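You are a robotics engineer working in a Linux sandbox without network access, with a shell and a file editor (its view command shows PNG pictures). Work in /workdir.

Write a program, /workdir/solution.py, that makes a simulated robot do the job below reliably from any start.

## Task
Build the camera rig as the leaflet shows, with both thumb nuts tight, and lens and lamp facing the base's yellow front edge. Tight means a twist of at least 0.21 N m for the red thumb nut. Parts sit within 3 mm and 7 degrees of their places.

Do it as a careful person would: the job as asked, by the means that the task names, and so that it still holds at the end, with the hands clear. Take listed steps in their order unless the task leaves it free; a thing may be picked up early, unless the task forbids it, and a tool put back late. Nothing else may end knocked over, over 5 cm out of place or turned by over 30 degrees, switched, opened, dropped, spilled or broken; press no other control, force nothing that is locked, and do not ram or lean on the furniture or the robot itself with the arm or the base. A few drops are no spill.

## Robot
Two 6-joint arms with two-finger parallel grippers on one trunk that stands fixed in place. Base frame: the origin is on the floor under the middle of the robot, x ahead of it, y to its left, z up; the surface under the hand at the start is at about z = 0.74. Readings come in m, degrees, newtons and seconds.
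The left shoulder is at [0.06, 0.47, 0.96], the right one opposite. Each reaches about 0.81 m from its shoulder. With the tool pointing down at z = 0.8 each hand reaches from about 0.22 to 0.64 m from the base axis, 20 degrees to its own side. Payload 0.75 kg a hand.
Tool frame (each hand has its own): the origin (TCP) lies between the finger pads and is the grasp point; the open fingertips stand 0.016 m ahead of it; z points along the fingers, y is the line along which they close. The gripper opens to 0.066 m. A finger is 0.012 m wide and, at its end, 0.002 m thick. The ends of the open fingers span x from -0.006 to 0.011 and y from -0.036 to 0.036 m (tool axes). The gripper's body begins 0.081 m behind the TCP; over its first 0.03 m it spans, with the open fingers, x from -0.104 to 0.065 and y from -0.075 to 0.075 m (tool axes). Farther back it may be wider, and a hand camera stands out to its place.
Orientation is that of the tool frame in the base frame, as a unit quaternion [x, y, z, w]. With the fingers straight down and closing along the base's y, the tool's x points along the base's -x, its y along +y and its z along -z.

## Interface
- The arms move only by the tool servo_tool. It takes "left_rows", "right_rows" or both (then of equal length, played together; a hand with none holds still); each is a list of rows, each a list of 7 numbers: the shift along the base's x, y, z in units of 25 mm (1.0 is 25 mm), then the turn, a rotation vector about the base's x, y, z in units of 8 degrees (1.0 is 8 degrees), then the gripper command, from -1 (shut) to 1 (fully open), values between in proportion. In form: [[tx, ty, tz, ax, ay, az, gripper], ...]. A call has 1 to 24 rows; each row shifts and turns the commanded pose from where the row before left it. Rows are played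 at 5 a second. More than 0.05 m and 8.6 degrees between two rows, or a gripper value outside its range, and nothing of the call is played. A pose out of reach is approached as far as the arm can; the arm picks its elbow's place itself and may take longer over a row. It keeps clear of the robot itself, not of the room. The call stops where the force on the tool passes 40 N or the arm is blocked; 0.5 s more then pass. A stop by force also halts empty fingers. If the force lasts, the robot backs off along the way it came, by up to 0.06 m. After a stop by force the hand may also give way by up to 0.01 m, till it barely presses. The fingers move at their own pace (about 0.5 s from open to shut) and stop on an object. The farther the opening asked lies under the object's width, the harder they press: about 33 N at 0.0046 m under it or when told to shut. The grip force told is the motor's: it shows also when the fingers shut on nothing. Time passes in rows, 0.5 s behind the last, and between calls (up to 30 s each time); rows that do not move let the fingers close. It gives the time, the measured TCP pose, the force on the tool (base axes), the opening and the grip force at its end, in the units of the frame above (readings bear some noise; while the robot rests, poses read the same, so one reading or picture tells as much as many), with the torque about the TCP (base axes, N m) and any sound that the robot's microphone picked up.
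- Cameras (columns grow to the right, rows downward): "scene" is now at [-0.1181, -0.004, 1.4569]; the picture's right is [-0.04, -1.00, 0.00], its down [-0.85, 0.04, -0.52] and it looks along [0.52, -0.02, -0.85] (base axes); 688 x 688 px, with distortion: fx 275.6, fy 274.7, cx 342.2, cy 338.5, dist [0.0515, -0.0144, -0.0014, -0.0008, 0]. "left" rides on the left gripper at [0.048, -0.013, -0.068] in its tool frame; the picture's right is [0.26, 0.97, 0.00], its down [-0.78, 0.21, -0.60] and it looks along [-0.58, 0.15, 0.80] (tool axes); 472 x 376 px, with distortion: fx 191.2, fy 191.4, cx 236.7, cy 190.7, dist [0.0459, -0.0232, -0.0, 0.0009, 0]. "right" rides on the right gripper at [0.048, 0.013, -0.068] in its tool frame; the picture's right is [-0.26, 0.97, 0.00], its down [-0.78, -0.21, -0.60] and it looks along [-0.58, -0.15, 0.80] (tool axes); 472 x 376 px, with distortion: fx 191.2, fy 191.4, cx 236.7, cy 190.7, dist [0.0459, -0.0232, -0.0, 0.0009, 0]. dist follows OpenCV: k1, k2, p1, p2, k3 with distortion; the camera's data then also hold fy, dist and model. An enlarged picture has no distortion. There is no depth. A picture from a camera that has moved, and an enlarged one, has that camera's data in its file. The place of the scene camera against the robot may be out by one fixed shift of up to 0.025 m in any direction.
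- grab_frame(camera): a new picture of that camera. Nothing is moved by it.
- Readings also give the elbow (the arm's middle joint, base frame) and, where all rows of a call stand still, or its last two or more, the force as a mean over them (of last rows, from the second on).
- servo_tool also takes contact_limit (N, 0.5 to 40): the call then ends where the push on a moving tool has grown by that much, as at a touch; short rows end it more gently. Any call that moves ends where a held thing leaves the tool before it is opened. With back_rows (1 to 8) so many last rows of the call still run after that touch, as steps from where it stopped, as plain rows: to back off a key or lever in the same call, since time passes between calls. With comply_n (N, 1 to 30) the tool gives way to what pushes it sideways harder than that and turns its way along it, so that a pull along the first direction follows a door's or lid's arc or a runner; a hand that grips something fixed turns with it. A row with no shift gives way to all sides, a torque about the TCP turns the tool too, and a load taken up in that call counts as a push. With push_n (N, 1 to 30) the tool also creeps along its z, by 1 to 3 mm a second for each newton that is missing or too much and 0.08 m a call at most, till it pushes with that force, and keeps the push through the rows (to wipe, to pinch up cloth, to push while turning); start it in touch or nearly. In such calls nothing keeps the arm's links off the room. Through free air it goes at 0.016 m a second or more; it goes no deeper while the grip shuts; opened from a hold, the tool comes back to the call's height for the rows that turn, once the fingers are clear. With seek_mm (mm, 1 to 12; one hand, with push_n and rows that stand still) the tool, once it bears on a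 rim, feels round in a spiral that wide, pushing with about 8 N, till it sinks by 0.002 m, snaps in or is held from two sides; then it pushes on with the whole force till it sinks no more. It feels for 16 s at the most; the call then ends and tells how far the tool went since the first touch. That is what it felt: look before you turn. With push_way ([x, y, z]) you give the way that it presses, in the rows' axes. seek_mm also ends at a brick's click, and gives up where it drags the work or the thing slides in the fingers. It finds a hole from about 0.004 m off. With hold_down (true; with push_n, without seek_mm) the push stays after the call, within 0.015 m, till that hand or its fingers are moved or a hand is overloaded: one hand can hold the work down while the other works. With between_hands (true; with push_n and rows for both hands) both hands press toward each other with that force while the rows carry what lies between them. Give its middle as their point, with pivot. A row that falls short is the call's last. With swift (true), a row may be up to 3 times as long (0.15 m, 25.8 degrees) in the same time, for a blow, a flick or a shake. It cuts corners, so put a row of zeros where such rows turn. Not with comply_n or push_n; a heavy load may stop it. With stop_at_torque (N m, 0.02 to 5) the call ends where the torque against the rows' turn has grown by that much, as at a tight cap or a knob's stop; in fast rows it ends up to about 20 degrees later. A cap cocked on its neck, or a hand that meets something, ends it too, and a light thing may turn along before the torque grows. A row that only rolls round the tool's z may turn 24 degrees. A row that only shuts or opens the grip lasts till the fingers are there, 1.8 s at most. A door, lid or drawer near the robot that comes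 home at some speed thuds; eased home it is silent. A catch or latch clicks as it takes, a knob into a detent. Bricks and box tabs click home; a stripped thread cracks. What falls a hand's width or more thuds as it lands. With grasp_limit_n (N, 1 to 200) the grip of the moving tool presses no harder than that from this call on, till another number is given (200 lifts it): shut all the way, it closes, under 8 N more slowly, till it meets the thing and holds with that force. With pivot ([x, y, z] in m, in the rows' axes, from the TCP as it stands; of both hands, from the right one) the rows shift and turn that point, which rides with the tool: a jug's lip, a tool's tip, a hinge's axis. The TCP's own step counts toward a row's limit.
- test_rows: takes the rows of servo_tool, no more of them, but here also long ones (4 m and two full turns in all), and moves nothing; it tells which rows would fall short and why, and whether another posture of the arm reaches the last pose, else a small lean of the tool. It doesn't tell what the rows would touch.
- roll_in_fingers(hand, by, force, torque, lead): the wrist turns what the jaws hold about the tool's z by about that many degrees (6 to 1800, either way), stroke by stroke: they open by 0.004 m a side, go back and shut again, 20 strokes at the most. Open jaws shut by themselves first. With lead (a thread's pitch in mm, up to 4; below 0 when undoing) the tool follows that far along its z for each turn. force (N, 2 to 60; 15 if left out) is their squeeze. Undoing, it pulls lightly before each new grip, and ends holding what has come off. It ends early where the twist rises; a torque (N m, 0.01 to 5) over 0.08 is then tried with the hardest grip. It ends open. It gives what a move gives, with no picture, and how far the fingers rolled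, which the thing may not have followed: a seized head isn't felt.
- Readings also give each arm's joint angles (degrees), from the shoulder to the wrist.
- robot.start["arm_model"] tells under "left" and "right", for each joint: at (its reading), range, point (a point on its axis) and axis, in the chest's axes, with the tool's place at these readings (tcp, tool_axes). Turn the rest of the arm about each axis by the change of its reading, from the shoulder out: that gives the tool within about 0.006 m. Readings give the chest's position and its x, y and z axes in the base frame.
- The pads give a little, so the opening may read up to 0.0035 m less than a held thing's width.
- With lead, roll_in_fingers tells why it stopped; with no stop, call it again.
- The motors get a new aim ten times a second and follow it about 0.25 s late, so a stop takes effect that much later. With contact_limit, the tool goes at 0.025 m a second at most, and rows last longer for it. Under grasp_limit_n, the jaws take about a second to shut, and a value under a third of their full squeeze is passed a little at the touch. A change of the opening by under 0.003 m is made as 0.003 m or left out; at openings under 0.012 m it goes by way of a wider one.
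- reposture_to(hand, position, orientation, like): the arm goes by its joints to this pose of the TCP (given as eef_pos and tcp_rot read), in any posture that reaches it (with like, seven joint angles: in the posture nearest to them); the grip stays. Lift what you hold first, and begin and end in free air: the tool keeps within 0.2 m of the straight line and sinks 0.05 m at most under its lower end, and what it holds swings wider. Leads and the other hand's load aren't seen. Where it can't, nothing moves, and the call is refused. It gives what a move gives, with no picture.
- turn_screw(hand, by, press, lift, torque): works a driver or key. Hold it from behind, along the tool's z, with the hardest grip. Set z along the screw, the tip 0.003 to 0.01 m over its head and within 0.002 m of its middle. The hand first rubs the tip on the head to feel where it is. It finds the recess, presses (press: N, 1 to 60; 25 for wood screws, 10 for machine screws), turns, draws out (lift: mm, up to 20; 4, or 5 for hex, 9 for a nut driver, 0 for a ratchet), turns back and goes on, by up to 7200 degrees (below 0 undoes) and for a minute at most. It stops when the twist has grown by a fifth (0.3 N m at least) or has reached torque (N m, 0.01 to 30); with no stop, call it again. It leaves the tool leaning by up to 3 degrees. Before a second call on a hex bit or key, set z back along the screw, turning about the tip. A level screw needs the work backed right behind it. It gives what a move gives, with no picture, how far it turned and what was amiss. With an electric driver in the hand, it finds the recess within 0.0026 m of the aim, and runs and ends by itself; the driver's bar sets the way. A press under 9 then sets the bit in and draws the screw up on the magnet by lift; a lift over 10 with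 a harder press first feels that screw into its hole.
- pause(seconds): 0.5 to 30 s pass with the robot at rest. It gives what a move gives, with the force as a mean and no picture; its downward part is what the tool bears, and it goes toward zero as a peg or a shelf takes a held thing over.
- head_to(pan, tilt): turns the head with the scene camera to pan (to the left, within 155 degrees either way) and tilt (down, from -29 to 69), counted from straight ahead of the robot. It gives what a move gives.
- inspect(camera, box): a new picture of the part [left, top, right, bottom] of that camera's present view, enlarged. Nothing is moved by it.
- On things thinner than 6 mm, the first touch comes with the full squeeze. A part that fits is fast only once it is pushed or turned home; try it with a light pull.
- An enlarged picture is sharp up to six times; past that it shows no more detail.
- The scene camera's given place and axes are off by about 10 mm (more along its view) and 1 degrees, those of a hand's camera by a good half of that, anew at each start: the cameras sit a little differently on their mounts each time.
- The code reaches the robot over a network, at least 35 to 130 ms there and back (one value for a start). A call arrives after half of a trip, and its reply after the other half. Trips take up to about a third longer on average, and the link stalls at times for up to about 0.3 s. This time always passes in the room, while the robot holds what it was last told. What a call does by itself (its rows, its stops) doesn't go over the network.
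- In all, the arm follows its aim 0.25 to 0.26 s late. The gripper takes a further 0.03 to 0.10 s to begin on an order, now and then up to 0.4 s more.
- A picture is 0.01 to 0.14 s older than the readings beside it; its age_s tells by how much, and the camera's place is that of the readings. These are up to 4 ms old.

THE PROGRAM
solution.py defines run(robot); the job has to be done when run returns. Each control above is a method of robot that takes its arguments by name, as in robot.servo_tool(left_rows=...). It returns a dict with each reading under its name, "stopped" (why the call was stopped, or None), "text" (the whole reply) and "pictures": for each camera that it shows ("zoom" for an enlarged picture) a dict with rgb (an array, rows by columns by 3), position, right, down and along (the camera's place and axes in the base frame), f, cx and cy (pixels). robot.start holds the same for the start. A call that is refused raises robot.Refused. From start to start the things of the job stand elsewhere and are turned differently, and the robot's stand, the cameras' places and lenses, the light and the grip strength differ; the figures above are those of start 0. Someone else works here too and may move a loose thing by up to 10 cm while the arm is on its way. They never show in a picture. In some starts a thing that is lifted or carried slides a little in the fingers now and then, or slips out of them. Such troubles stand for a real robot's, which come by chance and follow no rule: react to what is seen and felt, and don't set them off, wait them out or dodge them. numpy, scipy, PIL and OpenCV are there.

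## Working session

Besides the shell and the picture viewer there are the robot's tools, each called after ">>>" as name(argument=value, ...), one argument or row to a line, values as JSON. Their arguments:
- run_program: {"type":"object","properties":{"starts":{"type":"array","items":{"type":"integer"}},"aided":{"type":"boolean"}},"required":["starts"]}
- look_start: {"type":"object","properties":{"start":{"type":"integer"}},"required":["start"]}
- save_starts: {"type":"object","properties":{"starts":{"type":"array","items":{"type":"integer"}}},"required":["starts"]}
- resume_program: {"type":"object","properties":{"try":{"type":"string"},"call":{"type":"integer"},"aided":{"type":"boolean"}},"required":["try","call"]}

Start 0 reads:
time_s: 0.0
left_eef_pos: [0.3821, 0.2535, 1.0342]
left_tcp_rot: [0.001, 1.0, 0.007, -0.009]
left_wrist_force: [-0.2, -0.3, 0.2]
left_wrist_torque: [-0.02, 0.02, -0.02]
left_width: 0.066
left_finger_force: 0.1
left_joint angles: [34.0, 6.5, 0.0, 86.8, -0.1, 88.0, 33.8]
left_elbow: [0.137, 0.4178, 1.2511]
right_eef_pos: [0.3322, -0.1194, 1.0504]
right_tcp_rot: [-0.003, 1.0, -0.009, -0.007]
right_wrist_force: [0.1, -0.2, 0.1]
right_wrist_torque: [-0.07, 0.01, -0.02]
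right_width: 0.066
right_finger_force: 0.1
right_joint angles: [52.2, 18.0, 0.0, 67.7, 0.0, 95.7, 51.9]
right_elbow: [0.152, -0.352, 1.2271]
chest position: [0.0, 0.0, 0.96]
chest axes: [[1.0, 0.0004, 0.0], [-0.0004, 1.0, 0.0], [0.0, 0.0, 1.0]]
head pan, tilt: [-2.6, 58.6]
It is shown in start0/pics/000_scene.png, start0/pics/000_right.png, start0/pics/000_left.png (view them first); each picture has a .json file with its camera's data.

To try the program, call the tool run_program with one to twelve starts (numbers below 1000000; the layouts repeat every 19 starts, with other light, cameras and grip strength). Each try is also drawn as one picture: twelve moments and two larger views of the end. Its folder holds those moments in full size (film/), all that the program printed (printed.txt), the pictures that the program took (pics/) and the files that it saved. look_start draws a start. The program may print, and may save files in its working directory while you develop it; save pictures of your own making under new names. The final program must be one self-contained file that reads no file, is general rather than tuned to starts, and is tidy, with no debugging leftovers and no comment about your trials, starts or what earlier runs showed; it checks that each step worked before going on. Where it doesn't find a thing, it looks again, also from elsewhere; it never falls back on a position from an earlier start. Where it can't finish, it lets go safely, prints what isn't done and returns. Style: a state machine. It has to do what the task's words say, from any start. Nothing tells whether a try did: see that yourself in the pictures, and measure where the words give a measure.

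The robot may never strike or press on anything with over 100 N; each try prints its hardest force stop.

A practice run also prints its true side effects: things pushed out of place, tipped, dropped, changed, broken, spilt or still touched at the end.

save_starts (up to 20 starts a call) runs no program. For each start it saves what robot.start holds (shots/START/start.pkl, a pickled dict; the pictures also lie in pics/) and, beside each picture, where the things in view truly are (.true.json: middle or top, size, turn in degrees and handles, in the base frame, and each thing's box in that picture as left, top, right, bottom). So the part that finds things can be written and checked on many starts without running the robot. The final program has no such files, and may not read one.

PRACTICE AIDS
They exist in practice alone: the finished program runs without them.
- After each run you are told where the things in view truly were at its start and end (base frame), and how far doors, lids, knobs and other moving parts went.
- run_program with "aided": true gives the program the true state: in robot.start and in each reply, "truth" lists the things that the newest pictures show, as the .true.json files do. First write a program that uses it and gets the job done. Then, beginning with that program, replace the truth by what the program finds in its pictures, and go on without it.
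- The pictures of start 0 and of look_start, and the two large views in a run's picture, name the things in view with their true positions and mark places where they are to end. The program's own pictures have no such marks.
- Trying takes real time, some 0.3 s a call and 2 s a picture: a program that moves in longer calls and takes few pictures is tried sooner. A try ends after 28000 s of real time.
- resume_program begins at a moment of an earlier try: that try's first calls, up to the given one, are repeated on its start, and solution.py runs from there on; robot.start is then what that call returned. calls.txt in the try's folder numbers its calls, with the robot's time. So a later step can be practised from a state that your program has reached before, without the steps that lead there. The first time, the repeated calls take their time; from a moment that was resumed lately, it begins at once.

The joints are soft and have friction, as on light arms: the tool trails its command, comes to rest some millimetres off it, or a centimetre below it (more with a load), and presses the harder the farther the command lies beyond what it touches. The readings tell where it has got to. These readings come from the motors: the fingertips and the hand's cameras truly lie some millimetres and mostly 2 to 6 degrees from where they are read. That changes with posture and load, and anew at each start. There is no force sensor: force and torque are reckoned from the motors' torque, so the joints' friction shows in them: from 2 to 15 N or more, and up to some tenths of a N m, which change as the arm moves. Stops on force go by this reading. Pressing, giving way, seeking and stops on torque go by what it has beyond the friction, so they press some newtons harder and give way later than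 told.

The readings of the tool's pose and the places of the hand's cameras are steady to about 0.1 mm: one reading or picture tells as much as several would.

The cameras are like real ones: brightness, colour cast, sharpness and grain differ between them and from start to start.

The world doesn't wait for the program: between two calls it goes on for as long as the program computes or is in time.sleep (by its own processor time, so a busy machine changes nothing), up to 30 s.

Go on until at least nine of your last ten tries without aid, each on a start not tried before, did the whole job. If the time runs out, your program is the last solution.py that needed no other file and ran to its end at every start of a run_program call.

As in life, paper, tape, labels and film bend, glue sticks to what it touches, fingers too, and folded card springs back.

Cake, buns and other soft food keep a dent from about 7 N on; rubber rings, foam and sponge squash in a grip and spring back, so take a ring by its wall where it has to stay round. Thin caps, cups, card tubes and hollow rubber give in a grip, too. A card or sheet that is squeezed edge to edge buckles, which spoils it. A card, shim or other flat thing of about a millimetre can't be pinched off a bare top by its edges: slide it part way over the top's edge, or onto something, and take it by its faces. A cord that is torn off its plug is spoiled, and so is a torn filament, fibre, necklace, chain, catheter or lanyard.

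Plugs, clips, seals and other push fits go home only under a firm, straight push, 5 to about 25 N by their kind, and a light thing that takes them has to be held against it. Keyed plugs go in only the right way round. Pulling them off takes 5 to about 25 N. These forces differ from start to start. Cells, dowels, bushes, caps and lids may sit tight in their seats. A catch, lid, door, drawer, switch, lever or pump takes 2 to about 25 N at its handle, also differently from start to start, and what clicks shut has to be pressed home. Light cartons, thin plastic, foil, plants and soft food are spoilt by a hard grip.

```bash
cd /workdir; ls -laR . | head -60; cat start0/pics/*.json; nproc; free -g; python3 -V
```

```text
.:
total 16
drwxr-xr-x  4 agent agent 4096 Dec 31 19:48 .
drwxr-xr-x 22 root  root  4096 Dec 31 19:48 ..
drwxr-xr-x  2 agent agent 4096 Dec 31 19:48 pics
drwxr-xr-x  3 agent agent 4096 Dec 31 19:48 start0

./pics:
total 8
drwxr-xr-x 2 agent agent 4096 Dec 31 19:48 .
drwxr-xr-x 4 agent agent 4096 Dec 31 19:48 ..

./start0:
total 12
drwxr-xr-x 3 agent agent 4096 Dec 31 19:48 .
drwxr-xr-x 4 agent agent 4096 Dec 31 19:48 ..
drwxr-xr-x 2 agent agent 4096 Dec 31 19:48 pics

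./start0/pics:
total 1232
drwxr-xr-x 2 agent agent   4096 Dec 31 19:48 .
drwxr-xr-x 3 agent agent   4096 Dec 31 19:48 ..
-rw-r--r-- 1 agent agent    273 Jan  1  1970 000_left.json
-rw-r--r-- 1 agent agent 283029 Jan  1  1970 000_left.png
-rw-r--r-- 1 agent agent    273 Jan  1  1970 000_right.json
-rw-r--r-- 1 agent agent 283339 Jan  1  1970 000_right.png
-rw-r--r-- 1 agent agent    278 Jan  1  1970 000_scene.json
-rw-r--r-- 1 agent agent 665972 Jan  1  1970 000_scene.png
{"position": [0.3358, 0.2403, 1.1031], "right": [-0.2555, 0.9667, 0.0167], "down": [0.7866, 0.1978, 0.585], "along": [0.5622, 0.1625, -0.8109], "f": 191.2, "cx": 236.7, "cy": 190.7, "fy": 191.4, "dist": [0.0459, -0.0232, -0.0, 0.0009, 0], "model": "radial", "age_s": 0.027}{"position": [0.2853, -0.1064, 1.1181], "right": [0.25, 0.968, -0.0222], "down": [0.7855, -0.1895, 0.5891], "along": [0.5661, -0.1647, -0.8077], "f": 191.2, "cx": 236.7, "cy": 190.7, "fy": 191.4, "dist": [0.0459, -0.0232, -0.0, 0.0009, 0], "model": "radial", "age_s": 0.03}{"position": [-0.1181, -0.004, 1.4569], "right": [-0.0447, -0.999, 0.0], "down": [-0.853, 0.0382, -0.5206], "along": [0.5201, -0.0233, -0.8538], "f": 275.6, "cx": 342.2, "cy": 338.5, "fy": 274.7, "dist": [0.0515, -0.0144, -0.0014, -0.0008, 0], "model": "radial", "age_s": 0.017}2
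               total        used        free      shared  buff/cache   available
Mem:               3           0           3           0           0           3
Swap:              0           0           0
Python 3.13.15
```

View /workdir/start0/pics/000_scene.png

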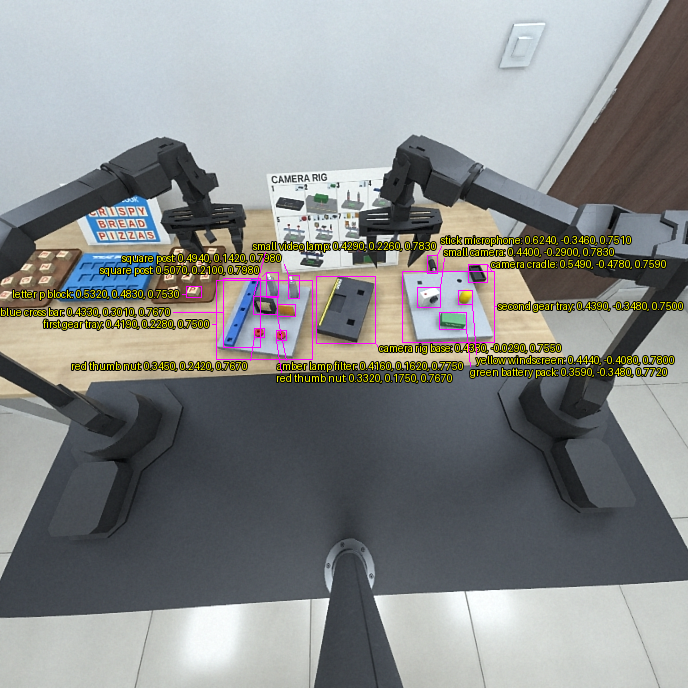

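View /workdir/start0/pics/000_right.png

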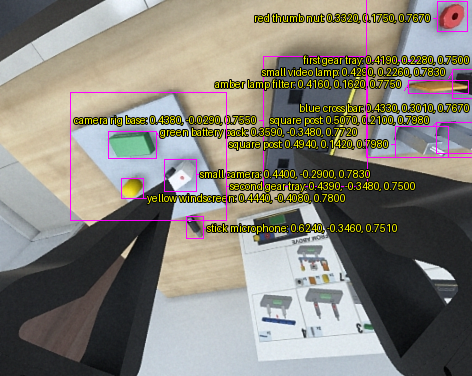

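View /workdir/start0/pics/000_left.png

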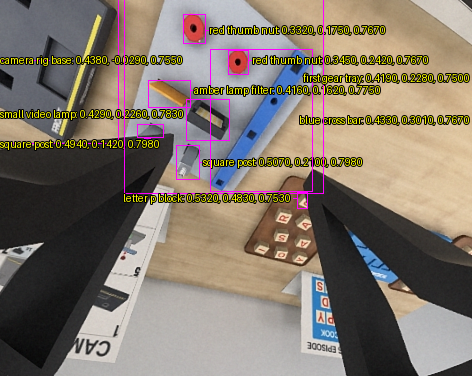

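>>> save_starts(
  starts=[0,1,2,3,4,5,6,7,8,9,10,11,12,13,14,15,16,17,18],
)

```text
shots/0: start.pkl, pics/000_scene.true.json, pics/000_right.true.json, pics/000_left.true.json
shots/1: start.pkl, pics/000_scene.true.json, pics/000_right.true.json, pics/000_left.true.json
shots/2: start.pkl, pics/000_scene.true.json, pics/000_right.true.json, pics/000_left.true.json
shots/3: start.pkl, pics/000_scene.true.json, pics/000_right.true.json, pics/000_left.true.json
shots/4: start.pkl, pics/000_scene.true.json, pics/000_right.true.json, pics/000_left.true.json
shots/5: start.pkl, pics/000_scene.true.json, pics/000_right.true.json, pics/000_left.true.json
shots/6: start.pkl, pics/000_scene.true.json, pics/000_right.true.json, pics/000_left.true.json
shots/7: start.pkl, pics/000_scene.true.json, pics/000_right.true.json, pics/000_left.true.json
shots/8: start.pkl, pics/000_scene.true.json, pics/000_right.true.json, pics/000_left.true.json
shots/9: start.pkl, pics/000_scene.true.json, pics/000_right.true.json, pics/000_left.true.json
shots/10: start.pkl, pics/000_scene.true.json, pics/000_right.true.json, pics/000_left.true.json
shots/11: start.pkl, pics/000_scene.true.json, pics/000_right.true.json, pics/000_left.true.json
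shots/12: start.pkl, pics/000_scene.true.json, pics/000_right.true.json, pics/000_left.true.json
shots/13: start.pkl, pics/000_scene.true.json, pics/000_right.true.json, pics/000_left.true.json
shots/14: start.pkl, pics/000_scene.true.json, pics/000_right.true.json, pics/000_left.true.json
shots/15: start.pkl, pics/000_scene.true.json, pics/000_right.true.json, pics/000_left.true.json
shots/16: start.pkl, pics/000_scene.true.json, pics/000_right.true.json, pics/000_left.true.json
shots/17: start.pkl, pics/000_scene.true.json, pics/000_right.true.json, pics/000_left.true.json
shots/18: start.pkl, pics/000_scene.true.json, pics/000_right.true.json, pics/000_left.true.json
```

```bash
cd /workdir; ls -R shots | head -30; pip list 2>/dev/null; which gcc g++ cc
```

```text
shots:
0
1
10
11
12
13
14
15
16
17
18
2
3
4
5
6
7
8
9

shots/0:
pics
start.pkl

shots/0/pics:
000_left.json
000_left.png
000_left.true.json
000_right.jsonwhich: no gcc in (/usr/local/sbin:/usr/local/bin:/usr/sbin:/usr/bin:/sbin:/bin)
which: no g++ in (/usr/local/sbin:/usr/local/bin:/usr/sbin:/usr/bin:/sbin:/bin)
which: no cc in (/usr/local/sbin:/usr/local/bin:/usr/sbin:/usr/bin:/sbin:/bin)
```

```bash
cd /workdir; cat shots/0/pics/000_scene.true.json; echo; python3 -c "
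import pickle,pprint
d=pickle.load(open('shots/0/start.pkl','rb'))
for k,v in d.items():
    if k=='pictures':
        for c,p in v.items(): print(c,{a:(b if a!='rgb' else b.shape) for a,b in p.items()})
    else: print(k,':',v)
"; python3 -c "
import numpy,scipy,cv2,PIL;print(numpy.__version__,scipy.__version__,cv2.__version__,PIL.__version__)
import pkgutil;print([m.name for m in pkgutil.iter_modules() if 'site-packages' in str(m.module_finder)])"
```

```text
{"time_s": 0.0, "things": [{"name": "camera rig base", "centre": [0.438, -0.029, 0.755], "size": [0.23, 0.13, 0.03], "yaw": 161.0, "tilt": 0, "foot_top_z": [0.74, 0.77], "box": [316, 276, 375, 343]}, {"name": "square post", "centre": [0.507, 0.21, 0.798], "size": [0.02, 0.02, 0.109], "yaw": -101.0, "tilt": 0, "foot_top_z": [0.744, 0.853], "box": [266, 272, 278, 297]}, {"name": "square post", "centre": [0.494, 0.142, 0.798], "size": [0.02, 0.02, 0.109], "yaw": -101.0, "tilt": 0, "foot_top_z": [0.744, 0.853], "box": [288, 275, 299, 298]}, {"name": "blue cross bar", "centre": [0.433, 0.301, 0.767], "size": [0.26, 0.028, 0.014], "yaw": -11.0, "tilt": 0, "foot_top_z": [0.76, 0.774], "box": [223, 278, 260, 347]}, {"name": "camera cradle", "centre": [0.549, -0.478, 0.759], "size": [0.066, 0.038, 0.038], "yaw": -178.0, "tilt": 0, "foot_top_z": [0.74, 0.778], "box": [468, 264, 487, 282]}, {"name": "small camera", "centre": [0.44, -0.29, 0.783], "size": [0.056, 0.037, 0.046], "yaw": -70.0, "tilt": 0, "foot_top_z": [0.76, 0.806], "box": [417, 287, 440, 307]}, {"name": "small video lamp", "centre": [0.429, 0.226, 0.783], "size": [0.058, 0.024, 0.07], "yaw": -101.0, "tilt": 0, "foot_top_z": [0.748, 0.818], "box": [253, 296, 277, 314]}, {"name": "amber lamp filter", "centre": [0.416, 0.162, 0.775], "size": [0.05, 0.004, 0.062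], "yaw": -101.0, "tilt": 0, "foot_top_z": [0.744, 0.806], "box": [277, 304, 295, 316]}, {"name": "stick microphone", "centre": [0.624, -0.346, 0.751], "size": [0.022, 0.022, 0.079], "yaw": 91.0, "tilt": 90, "foot_top_z": [0.738, 0.764], "box": [427, 255, 437, 273]}, {"name": "yellow windscreen", "centre": [0.444, -0.408, 0.78], "size": [0.032, 0.032, 0.041], "yaw": -90.0, "tilt": 0, "foot_top_z": [0.76, 0.801], "box": [458, 290, 472, 304]}, {"name": "green battery pack", "centre": [0.359, -0.348, 0.772], "size": [0.07, 0.038, 0.024], "yaw": -102.0, "tilt": 0, "foot_top_z": [0.76, 0.784], "box": [439, 312, 466, 329]}, {"name": "red thumb nut", "centre": [0.345, 0.242, 0.767], "size": [0.029, 0.029, 0.015], "yaw": -101.0, "tilt": 0, "foot_top_z": [0.76, 0.775], "box": [254, 328, 264, 337]}, {"name": "red thumb nut", "centre": [0.332, 0.175, 0.767], "size": [0.029, 0.029, 0.015], "yaw": -101.0, "tilt": 0, "foot_top_z": [0.76, 0.775], "box": [276, 330, 286, 340]}, {"name": "first gear tray", "centre": [0.419, 0.228, 0.75], "size": [0.23, 0.27, 0.02], "yaw": -101.0, "tilt": 0, "foot_top_z": [0.74, 0.76], "box": [216, 280, 312, 359]}, {"name": "second gear tray", "centre": [0.439, -0.348, 0.75], "size": [0.23, 0.27, 0.02], "yaw": -90.0, "tilt": 0, "foot_top_z": [0.74, 0.76], "box": [402, 271, 494, 342]}, {"name": "letter p block", "centre": [0.532, 0.483, 0.753], "size": [0.03, 0.03, 0.018], "yaw": -98.0, "tilt": 0, "foot_top_z": [0.744, 0.762], "box": [186, 286, 201, 297]}]}
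stopped : None
text : time_s: 0.0
left_eef_pos: [0.3821, 0.2535, 1.0342]
left_tcp_rot: [0.001, 1.0, 0.007, -0.009]
left_wrist_force: [-0.2, -0.3, 0.2]
left_wrist_torque: [-0.02, 0.02, -0.02]
left_width: 0.066
left_finger_force: 0.1
left_joint angles: [34.0, 6.5, 0.0, 86.8, -0.1, 88.0, 33.8]
left_elbow: [0.137, 0.4178, 1.2511]
right_eef_pos: [0.3322, -0.1194, 1.0504]
right_tcp_rot: [-0.003, 1.0, -0.009, -0.007]
right_wrist_force: [0.1, -0.2, 0.1]
right_wrist_torque: [-0.07, 0.01, -0.02]
right_width: 0.066
right_finger_force: 0.1
right_joint angles: [52.2, 18.0, 0.0, 67.7, 0.0, 95.7, 51.9]
right_elbow: [0.152, -0.352, 1.2271]
chest position: [0.0, 0.0, 0.96]
chest axes: [[1.0, 0.0004, 0.0], [-0.0004, 1.0, 0.0], [0.0, 0.0, 1.0]]
head pan, tilt: [-2.6, 58.6]
time_s : 0.0
left_eef_pos : [0.3821, 0.2535, 1.0342]
left_tcp_rot : [0.001, 1.0, 0.007, -0.009]
left_wrist_force : [-0.2, -0.3, 0.2]
left_wrist_torque : [-0.02, 0.02, -0.02]
left_width : 0.066
left_finger_force : 0.1
left_joint angles : [34.0, 6.5, 0.0, 86.8, -0.1, 88.0, 33.8]
left_elbow : [0.137, 0.4178, 1.2511]
right_eef_pos : [0.3322, -0.1194, 1.0504]
right_tcp_rot : [-0.003, 1.0, -0.009, -0.007]
right_wrist_force : [0.1, -0.2, 0.1]
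right_wrist_torque : [-0.07, 0.01, -0.02]
right_width : 0.066
right_finger_force : 0.1
right_joint angles : [52.2, 18.0, 0.0, 67.7, 0.0, 95.7, 51.9]
right_elbow : [0.152, -0.352, 1.2271]
chest position : [0.0, 0.0, 0.96]
chest axes : [[1.0, 0.0004, 0.0], [-0.0004, 1.0, 0.0], [0.0, 0.0, 1.0]]
head pan, tilt : [-2.6, 58.6]
scene {'position': array([-0.1181, -0.004 ,  1.4569]), 'right': array([-0.0447, -0.999 ,  0.    ]), 'down': array([-0.853 ,  0.0382, -0.5206]), 'along': array([ 0.5201, -0.0233, -0.8538]), 'f': 275.6, 'cx': 342.2, 'cy': 338.5, 'fy': 274.7, 'dist': array([ 0.0515, -0.0144, -0.0014, -0.0008,  0.    ]), 'model': 'radial', 'age_s': 0.017, 'rgb': (688, 688, 3)}
right {'position': array([ 0.2853, -0.1064,  1.1181]), 'right': array([ 0.25  ,  0.968 , -0.0222]), 'down': array([ 0.7855, -0.1895,  0.5891]), 'along': array([ 0.5661, -0.1647, -0.8077]), 'f': 191.2, 'cx': 236.7, 'cy': 190.7, 'fy': 191.4, 'dist': array([ 0.0459, -0.0232, -0.    ,  0.0009,  0.    ]), 'model': 'radial', 'age_s': 0.03, 'rgb': (376, 472, 3)}
left {'position': array([0.3358, 0.2403, 1.1031]), 'right': array([-0.2555,  0.9667,  0.0167]), 'down': array([0.7866, 0.1978, 0.585 ]), 'along': array([ 0.5622,  0.1625, -0.8109]), 'f': 191.2, 'cx': 236.7, 'cy': 190.7, 'fy': 191.4, 'dist': array([ 0.0459, -0.0232, -0.    ,  0.0009,  0.    ]), 'model': 'radial', 'age_s': 0.027, 'rgb': (376, 472, 3)}
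arm_model : {'left': {'at': [33.95, 6.53, 0.0, 86.78, -0.07, 87.98, 33.81], 'range': [[-175.0, 175.0], [-104.0, 70.0], [0.0, 0.0], [2.0, 178.0], [-175.0, 175.0], [-105.0, 126.0], [-175.0, 175.0]], 'point': [[0.06, 0.47, -0.048], [0.06, 0.47, 0.0], [0.06, 0.47, 0.0], [0.1374, 0.4179, 0.2913], [0.303, 0.3064, 0.2797], [0.3858, 0.2506, 0.274], [0.3839, 0.2521, 0.1692]], 'axis': [[0.0, 0.0, -1.0], [0.5585, 0.8295, 0.0], [0.0, 0.0, 0.0], [0.5585, 0.8295, 0.0], [-0.8281, 0.5576, 0.0577], [0.5586, 0.8295, 0.0011], [0.018, -0.0135, 0.9997]], 'slides': [False, False, False, False, False, False, False], 'tcp': [0.3823, 0.2533, 0.0743], 'tool_axes': [[-0.9999, 0.0017, 0.0172], [0.0019, 0.9999, 0.0135], [-0.0172, 0.0135, -0.9998]]}, 'right': {'at': [52.16, 17.95, 0.0, 67.65, 0.01, 95.71, 51.86], 'range': [[-175.0, 175.0], [-104.0, 70.0], [0.0, 0.0], [2.0, 178.0], [-175.0, 175.0], [-105.0, 126.0], [-175.0, 175.0]], 'point': [[0.06, -0.47, -0.0481], [0.06, -0.47, 0.0], [0.06, -0.47, 0.0], [0.1515, -0.3522, 0.267], [0.2738, -0.1947, 0.2824], [0.335, -0.116, 0.29], [0.3335, -0.1179, 0.1853]], 'axis': [[0.0, 0.0, 1.0], [-0.7897, 0.6134, 0.0], [0.0, 0.0, 0.0], [-0.7897, 0.6134, 0.0], [0.6116, 0.7874, 0.0766], [-0.7898, 0.6134, 0.0001], [-0.0142, -0.0181, -0.9997]], 'slides': [False, False, False, False, False, False, False], 'tcp': [0.3322, -0.1196, 0.0903], 'tool_axes': [[-0.9999, -0.0043, 0.0135], [-0.0046, 0.9998, -0.018], [-0.0134, -0.0181, -0.9997]]}}
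2.3.5 1.16.1 4.12.0 12.3.0
['OpenGL', 'PIL', 'absl', 'etils', 'fsspec', 'glfw', 'importlib_resources', 'mujoco', 'numpy', 'scipy', 'typing_extensions', 'zipp']
```

View /workdir/shots/0/pics/000_scene.png

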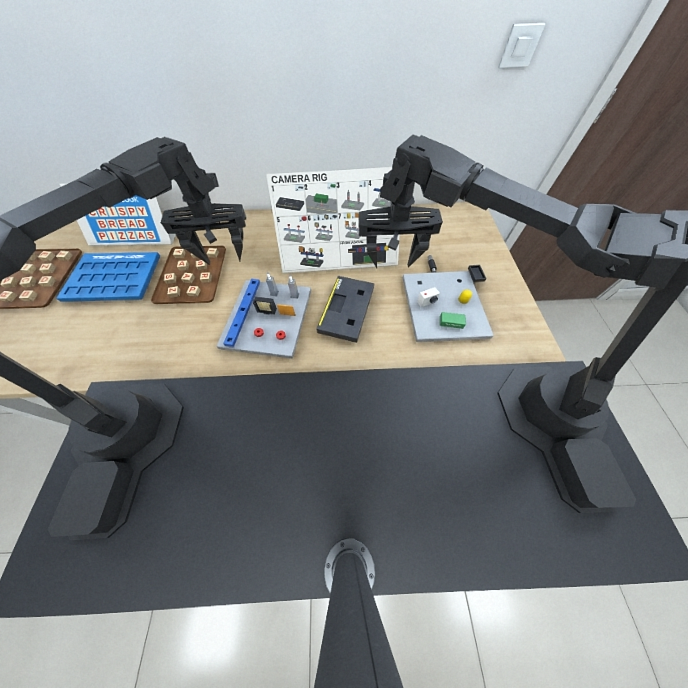

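```bash
cd /workdir; cat > solution.py <<'EOF'
import numpy as np, pickle, time
from PIL import Image
def save(r,name):
    for c,p in r['pictures'].items():
        Image.fromarray(p['rgb']).save(f'{name}_{c}.png')
def run(robot):
    t=time.time()
    r=robot.servo_tool(left_rows=[[-0.3,0.8,0.1,0,0,0,1]]*10,right_rows=[[-0.3,-1.4,0.1,0,0,0,1]]*10)
    print(r['text'], list(r.keys()), list(r['pictures']))
    r=robot.grab_frame(camera='scene'); print(r['text']); print({k:v for k,v in r.items() if k not in('pictures','text')})
    for i,b in enumerate([[260,160,410,280],[265,175,345,235],[335,170,415,230],[270,215,350,275],[335,210,415,270],[210,260,320,370],[300,260,400,360],[395,245,505,355]]):
        r=robot.inspect(camera='scene',box=b)
        p=r['pictures']['zoom']; print(r['text'],{a:(b if a!='rgb' else b.shape) for a,b in p.items()})
    print(time.time()-t)
EOF
```

```text
(no output)
```

>>> run_program(
  starts=[0],
  aided=true,
)

```text
start 0: the program ran to its end; ended at 3 s after 10 calls; force stops 0; side effects: none; picture: runs/002_start0/film.png
truly, at the start (base frame, m): camera rig base middle [0.438, -0.029, 0.755], turned 161.0 degrees; square post middle [0.507, 0.21, 0.798], turned -101.0 degrees; square post middle [0.494, 0.142, 0.798], turned -101.0 degrees; blue cross bar middle [0.433, 0.301, 0.767], turned -11.0 degrees; camera cradle middle [0.549, -0.478, 0.759], turned -178.0 degrees; small camera middle [0.44, -0.29, 0.783], turned -70.0 degrees; small video lamp middle [0.429, 0.226, 0.783], turned -101.0 degrees; amber lamp filter middle [0.416, 0.162, 0.775], turned -101.0 degrees; stick microphone middle [0.624, -0.346, 0.751], turned 91.0 degrees; yellow windscreen middle [0.444, -0.408, 0.78], turned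 -90.0 degrees; green battery pack middle [0.359, -0.348, 0.772], turned -102.0 degrees; red thumb nut middle [0.345, 0.242, 0.767], turned -101.0 degrees; red thumb nut middle [0.332, 0.175, 0.767], turned -101.0 degrees; first gear tray middle [0.419, 0.228, 0.75], turned -101.0 degrees; second gear tray middle [0.439, -0.348, 0.75], turned -90.0 degrees; letter p block middle [0.532, 0.483, 0.753], turned -98.0 degrees
truly, at the end (base frame, m): camera rig base middle [0.438, -0.029, 0.755], turned 161.0 degrees; square post middle [0.507, 0.21, 0.798], turned -101.0 degrees; square post middle [0.494, 0.142, 0.798], turned -101.0 degrees; blue cross bar middle [0.433, 0.301, 0.767], turned -11.0 degrees; camera cradle middle [0.549, -0.478, 0.759], turned -178.0 degrees; small camera middle [0.44, -0.29, 0.783], turned -70.0 degrees; small video lamp middle [0.429, 0.226, 0.783], turned -101.0 degrees; amber lamp filter middle [0.416, 0.162, 0.775], turned -101.0 degrees; stick microphone middle [0.624, -0.346, 0.751], turned 91.0 degrees; yellow windscreen middle [0.444, -0.408, 0.78], turned -90.0 degrees; green battery pack middle [0.359, -0.348, 0.772], turned -102.0 degrees; red thumb nut middle [0.345, 0.242, 0.767], turned -101.0 degrees; red thumb nut middle [0.332, 0.175, 0.767], turned -101.0 degrees; letter p block middle [0.532, 0.483, 0.753], turned -98.0 degrees; letter z block middle [0.532, 0.547, 0.753], turned -170.0 degrees; second gear tray middle [0.439, -0.348, 0.75], turned -90.0 degrees
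, 'foot_top_z': [0.74, 0.76]}]}
4.62 times; it has an f, cx and cy of its own {'position': array([-0.1181, -0.004 ,  1.4569]), 'right': array([-0.0451, -0.999 ,  0.    ]), 'down': array([-0.8529,  0.0385, -0.5206]), 'along': array([ 0.5201, -0.0235, -0.8538]), 'f': 1273.0, 'cx': 376.5, 'cy': 883.2, 'age_s': 0.016, 'rgb': (688, 688, 3)}
8.71 times; it has an f, cx and cy of its own {'position': array([-0.1181, -0.004 ,  1.4569]), 'right': array([-0.0451, -0.999 ,  0.    ]), 'down': array([-0.8529,  0.0385, -0.5206]), 'along': array([ 0.5201, -0.0235, -0.8538]), 'f': 2399.3, 'cx': 663.4, 'cy': 1491.3, 'age_s': 0.042, 'rgb': (688, 688, 3)}
8.70 times; it has an f, cx and cy of its own {'position': array([-0.1181, -0.004 ,  1.4569]), 'right': array([-0.0451, -0.999 ,  0.    ]), 'down': array([-0.8529,  0.0385, -0.5206]), 'along': array([ 0.5201, -0.0235, -0.8538]), 'f': 2396.9, 'cx': 61.5, 'cy': 1532.8, 'age_s': 0.036, 'rgb': (688, 688, 3)}
8.65 times; it has an f, cx and cy of its own {'position': array([-0.1181, -0.004 ,  1.4569]), 'right': array([-0.0451, -0.999 ,  0.    ]), 'down': array([-0.8529,  0.0385, -0.5206]), 'along': array([ 0.5201, -0.0235, -0.8538]), 'f': 2384.7, 'cx': 620.3, 'cy': 1147.6, 'age_s': 0.039, 'rgb': (688, 688, 3)}
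8.65 times; it has an f, cx and cy of its own {'position': array([-0.1181, -0.004 ,  1.4569]), 'right': array([-0.0451, -0.999 ,  0.    ]), 'down': array([-0.8529,  0.0385, -0.5206]), 'along': array([ 0.5201, -0.0235, -0.8538]), 'f': 2384.7, 'cx': 61.9, 'cy': 1190.1, 'age_s': 0.033, 'rgb': (688, 688, 3)}
6.26 times; it has an f, cx and cy of its own {'position': array([-0.1181, -0.004 ,  1.4569]), 'right': array([-0.0451, -0.999 ,  0.    ]), 'down': array([-0.8529,  0.0385, -0.5206]), 'along': array([ 0.5201, -0.0235, -0.8538]), 'f': 1725.7, 'cx': 821.8, 'cy': 490.2, 'age_s': 0.037, 'rgb': (688, 688, 3)}
6.89 times; it has an f, cx and cy of its own {'position': array([-0.1181, -0.004 ,  1.4569]), 'right': array([-0.0451, -0.999 ,  0.    ]), 'down': array([-0.8529,  0.0385, -0.5206]), 'along': array([ 0.5201, -0.0235, -0.8538]), 'f': 1898.2, 'cx': 290.4, 'cy': 539.2, 'age_s': 0.03, 'rgb': (688, 688, 3)}
6.28 times; it has an f, cx and cy of its own {'position': array([-0.1181, -0.004 ,  1.4569]), 'right': array([-0.0451, -0.999 ,  0.    ]), 'down': array([-0.8529,  0.0385, -0.5206]), 'along': array([ 0.5201, -0.0235, -0.8538]), 'f': 1731.9, 'cx': -325.1, 'cy': 584.1, 'age_s': 0.024, 'rgb': (688, 688, 3)}
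7.027510404586792
```

```bash
cd /workdir; ls -R runs/002_start0 | head -80; head -c 3000 runs/002_start0/printed.txt; cat runs/002_start0/calls.txt
```

```text
runs/002_start0:
calls.txt
film
film.png
pics
printed.txt
solution.py

runs/002_start0/film:
00_0s.png
01_0s.png
02_0s.png
03_3s.png
04_3s.png
05_3s.png
06_3s.png
07_3s.png
08_3s.png
09_3s.png
10_3s.png
11_3s.png

runs/002_start0/pics:
000_left.json
000_left.png
000_right.json
000_right.png
000_scene.json
000_scene.png
002_scene.json
002_scene.png
003_zoom.json
003_zoom.png
004_zoom.json
004_zoom.png
005_zoom.json
005_zoom.png
006_zoom.json
006_zoom.png
007_zoom.json
007_zoom.png
008_zoom.json
008_zoom.png
009_zoom.json
009_zoom.png
010_zoom.json
010_zoom.png
time_s: 2.6
left_eef_pos: [0.3105, 0.4507, 1.0611]
left_tcp_rot: [0.0, 1.0, 0.002, -0.007]
left_wrist_force: [4.5, -0.9, 1.6]
left_wrist_torque: [-0.07, -0.05, 0.05]
left_width: 0.066
left_finger_force: 0.1
left_joint angles: [4.5, -19.8, 0.0, 110.1, -0.2, 90.6, 4.5]
left_elbow: [0.015, 0.474, 1.2619]
right_eef_pos: [0.2601, -0.4665, 1.0808]
right_tcp_rot: [-0.001, 1.0, 0.0, -0.004]
right_wrist_force: [2.8, -0.1, 2.5]
right_wrist_torque: [0.05, -0.08, -0.05]
right_width: 0.066
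right_finger_force: 0.0
right_joint angles: [1.0, -29.6, 0.0, 113.8, 0.0, 96.4, 0.9]
right_elbow: [-0.036, -0.4721, 1.25]
left joints allow a turn about the tool's z of: [170.0, -170.0]
right joints allow a turn about the tool's z of: [170.0, -170.0]
chest position: [0.0, 0.0, 0.96]
chest axes: [[1.0, 0.0, 0.0], [0.0, 1.0, 0.0], [0.0, 0.0, 1.0]]
head pan, tilt: [-2.6, 58.6] ['stopped', 'text', 'time_s', 'left_eef_pos', 'left_tcp_rot', 'left_wrist_force', 'left_wrist_torque', 'left_width', 'left_finger_force', 'left_joint angles', 'left_elbow', 'right_eef_pos', 'right_tcp_rot', 'right_wrist_force', 'right_wrist_torque', 'right_width', 'right_finger_force', 'right_joint angles', 'right_elbow', "left joints allow a turn about the tool's z of", "right joints allow a turn about the tool's z of", 'chest position', 'chest axes', 'head pan, tilt', 'truth', 'pictures'] []
taken
{'stopped': None, 'taken': '', 'truth': [{'name': 'camera rig base', 'centre': [0.438, -0.029, 0.755], 'size': [0.23, 0.13, 0.03], 'yaw': 161.0, 'tilt': 0, 'foot_top_z': [0.74, 0.77]}, {'name': 'square post', 'centre': [0.507, 0.21, 0.798], 'size': [0.02, 0.02, 0.109], 'yaw': -101.0, 'tilt': 0, 'foot_top_z': [0.744, 0.853]}, {'name': 'square post', 'centre': [0.494, 0.142, 0.798], 'size': [0.02, 0.02, 0.109], 'yaw': -101.0, 'tilt': 0, 'foot_top_z': [0.744, 0.853]}, {'name': 'blue cross bar', 'centre': [0.433, 0.301, 0.767], 'size': [0.26, 0.028, 0.014], 'yaw': -11.0, 'tilt': 0, 'foot_top_z': [0.76, 0.774]}, {'name': 'camera cradle', 'centre': [0.549, -0.478, 0.759], 'size': [0.066, 0.038, 0.038], 'yaw': -178.0, 'tilt': 0, 'foot_top_z': [0.74, 0.778]}, {'name': 'small camera', 'centre': [0.44, -0.29, 0.783], 'size': [0.056, 0.037, 0.046], 'yaw': -70.0, 'tilt': 0, 'foot_top_z': [0.76, 0.806]}, {'name': 'small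 video lamp', 'centre': [0.429, 0.226, 0.783], 'size': [0.058, 0.024, 0.07], 'yaw': -101.0, 'tilt': 0, 'foot_top_z': [0.748, 0.818]}, {'name': 'amber lamp filter', 'centre': [0.416, 0.162, 0.775], 'size': [0.05, 0.004, 0.062], 'yaw': -101.0, 'tilt': 0, 'foot_top_z': [0.744, 0.806]}, {'name': 'stick microphone', 'centre': [0.624, -0.346, 0.751], 'size': [0.022, 0.022, 0.079], 'yaw': 91.0, 'tilt': 90, 'foot_top_z': [0.738, 0.764]}, {'name': 'yellow windscreen', 'centre': [0.444, -0.408, 0.78], 'size': [0.032, 0.032, 0.041], 'yaw': -90.0, 'tilt': 0, 'foot_top_z': [0.76, 0.801]}, {'name': 'green battery pack', 'centre': [0.359, -0.348, 0.772], 'size': [0.07, 0.038, 0.024], 'yaw': -102.0, 'tilt': 0, 'foot_top_z'1 2.6 s servo_tool
2 2.6 s grab_frame
3 2.7 s inspect
4 2.8 s inspect
5 2.8 s inspect
6 2.9 s inspect
7 2.9 s inspect
8 3.0 s inspect
9 3.1 s inspect
10 3.1 s inspect
```

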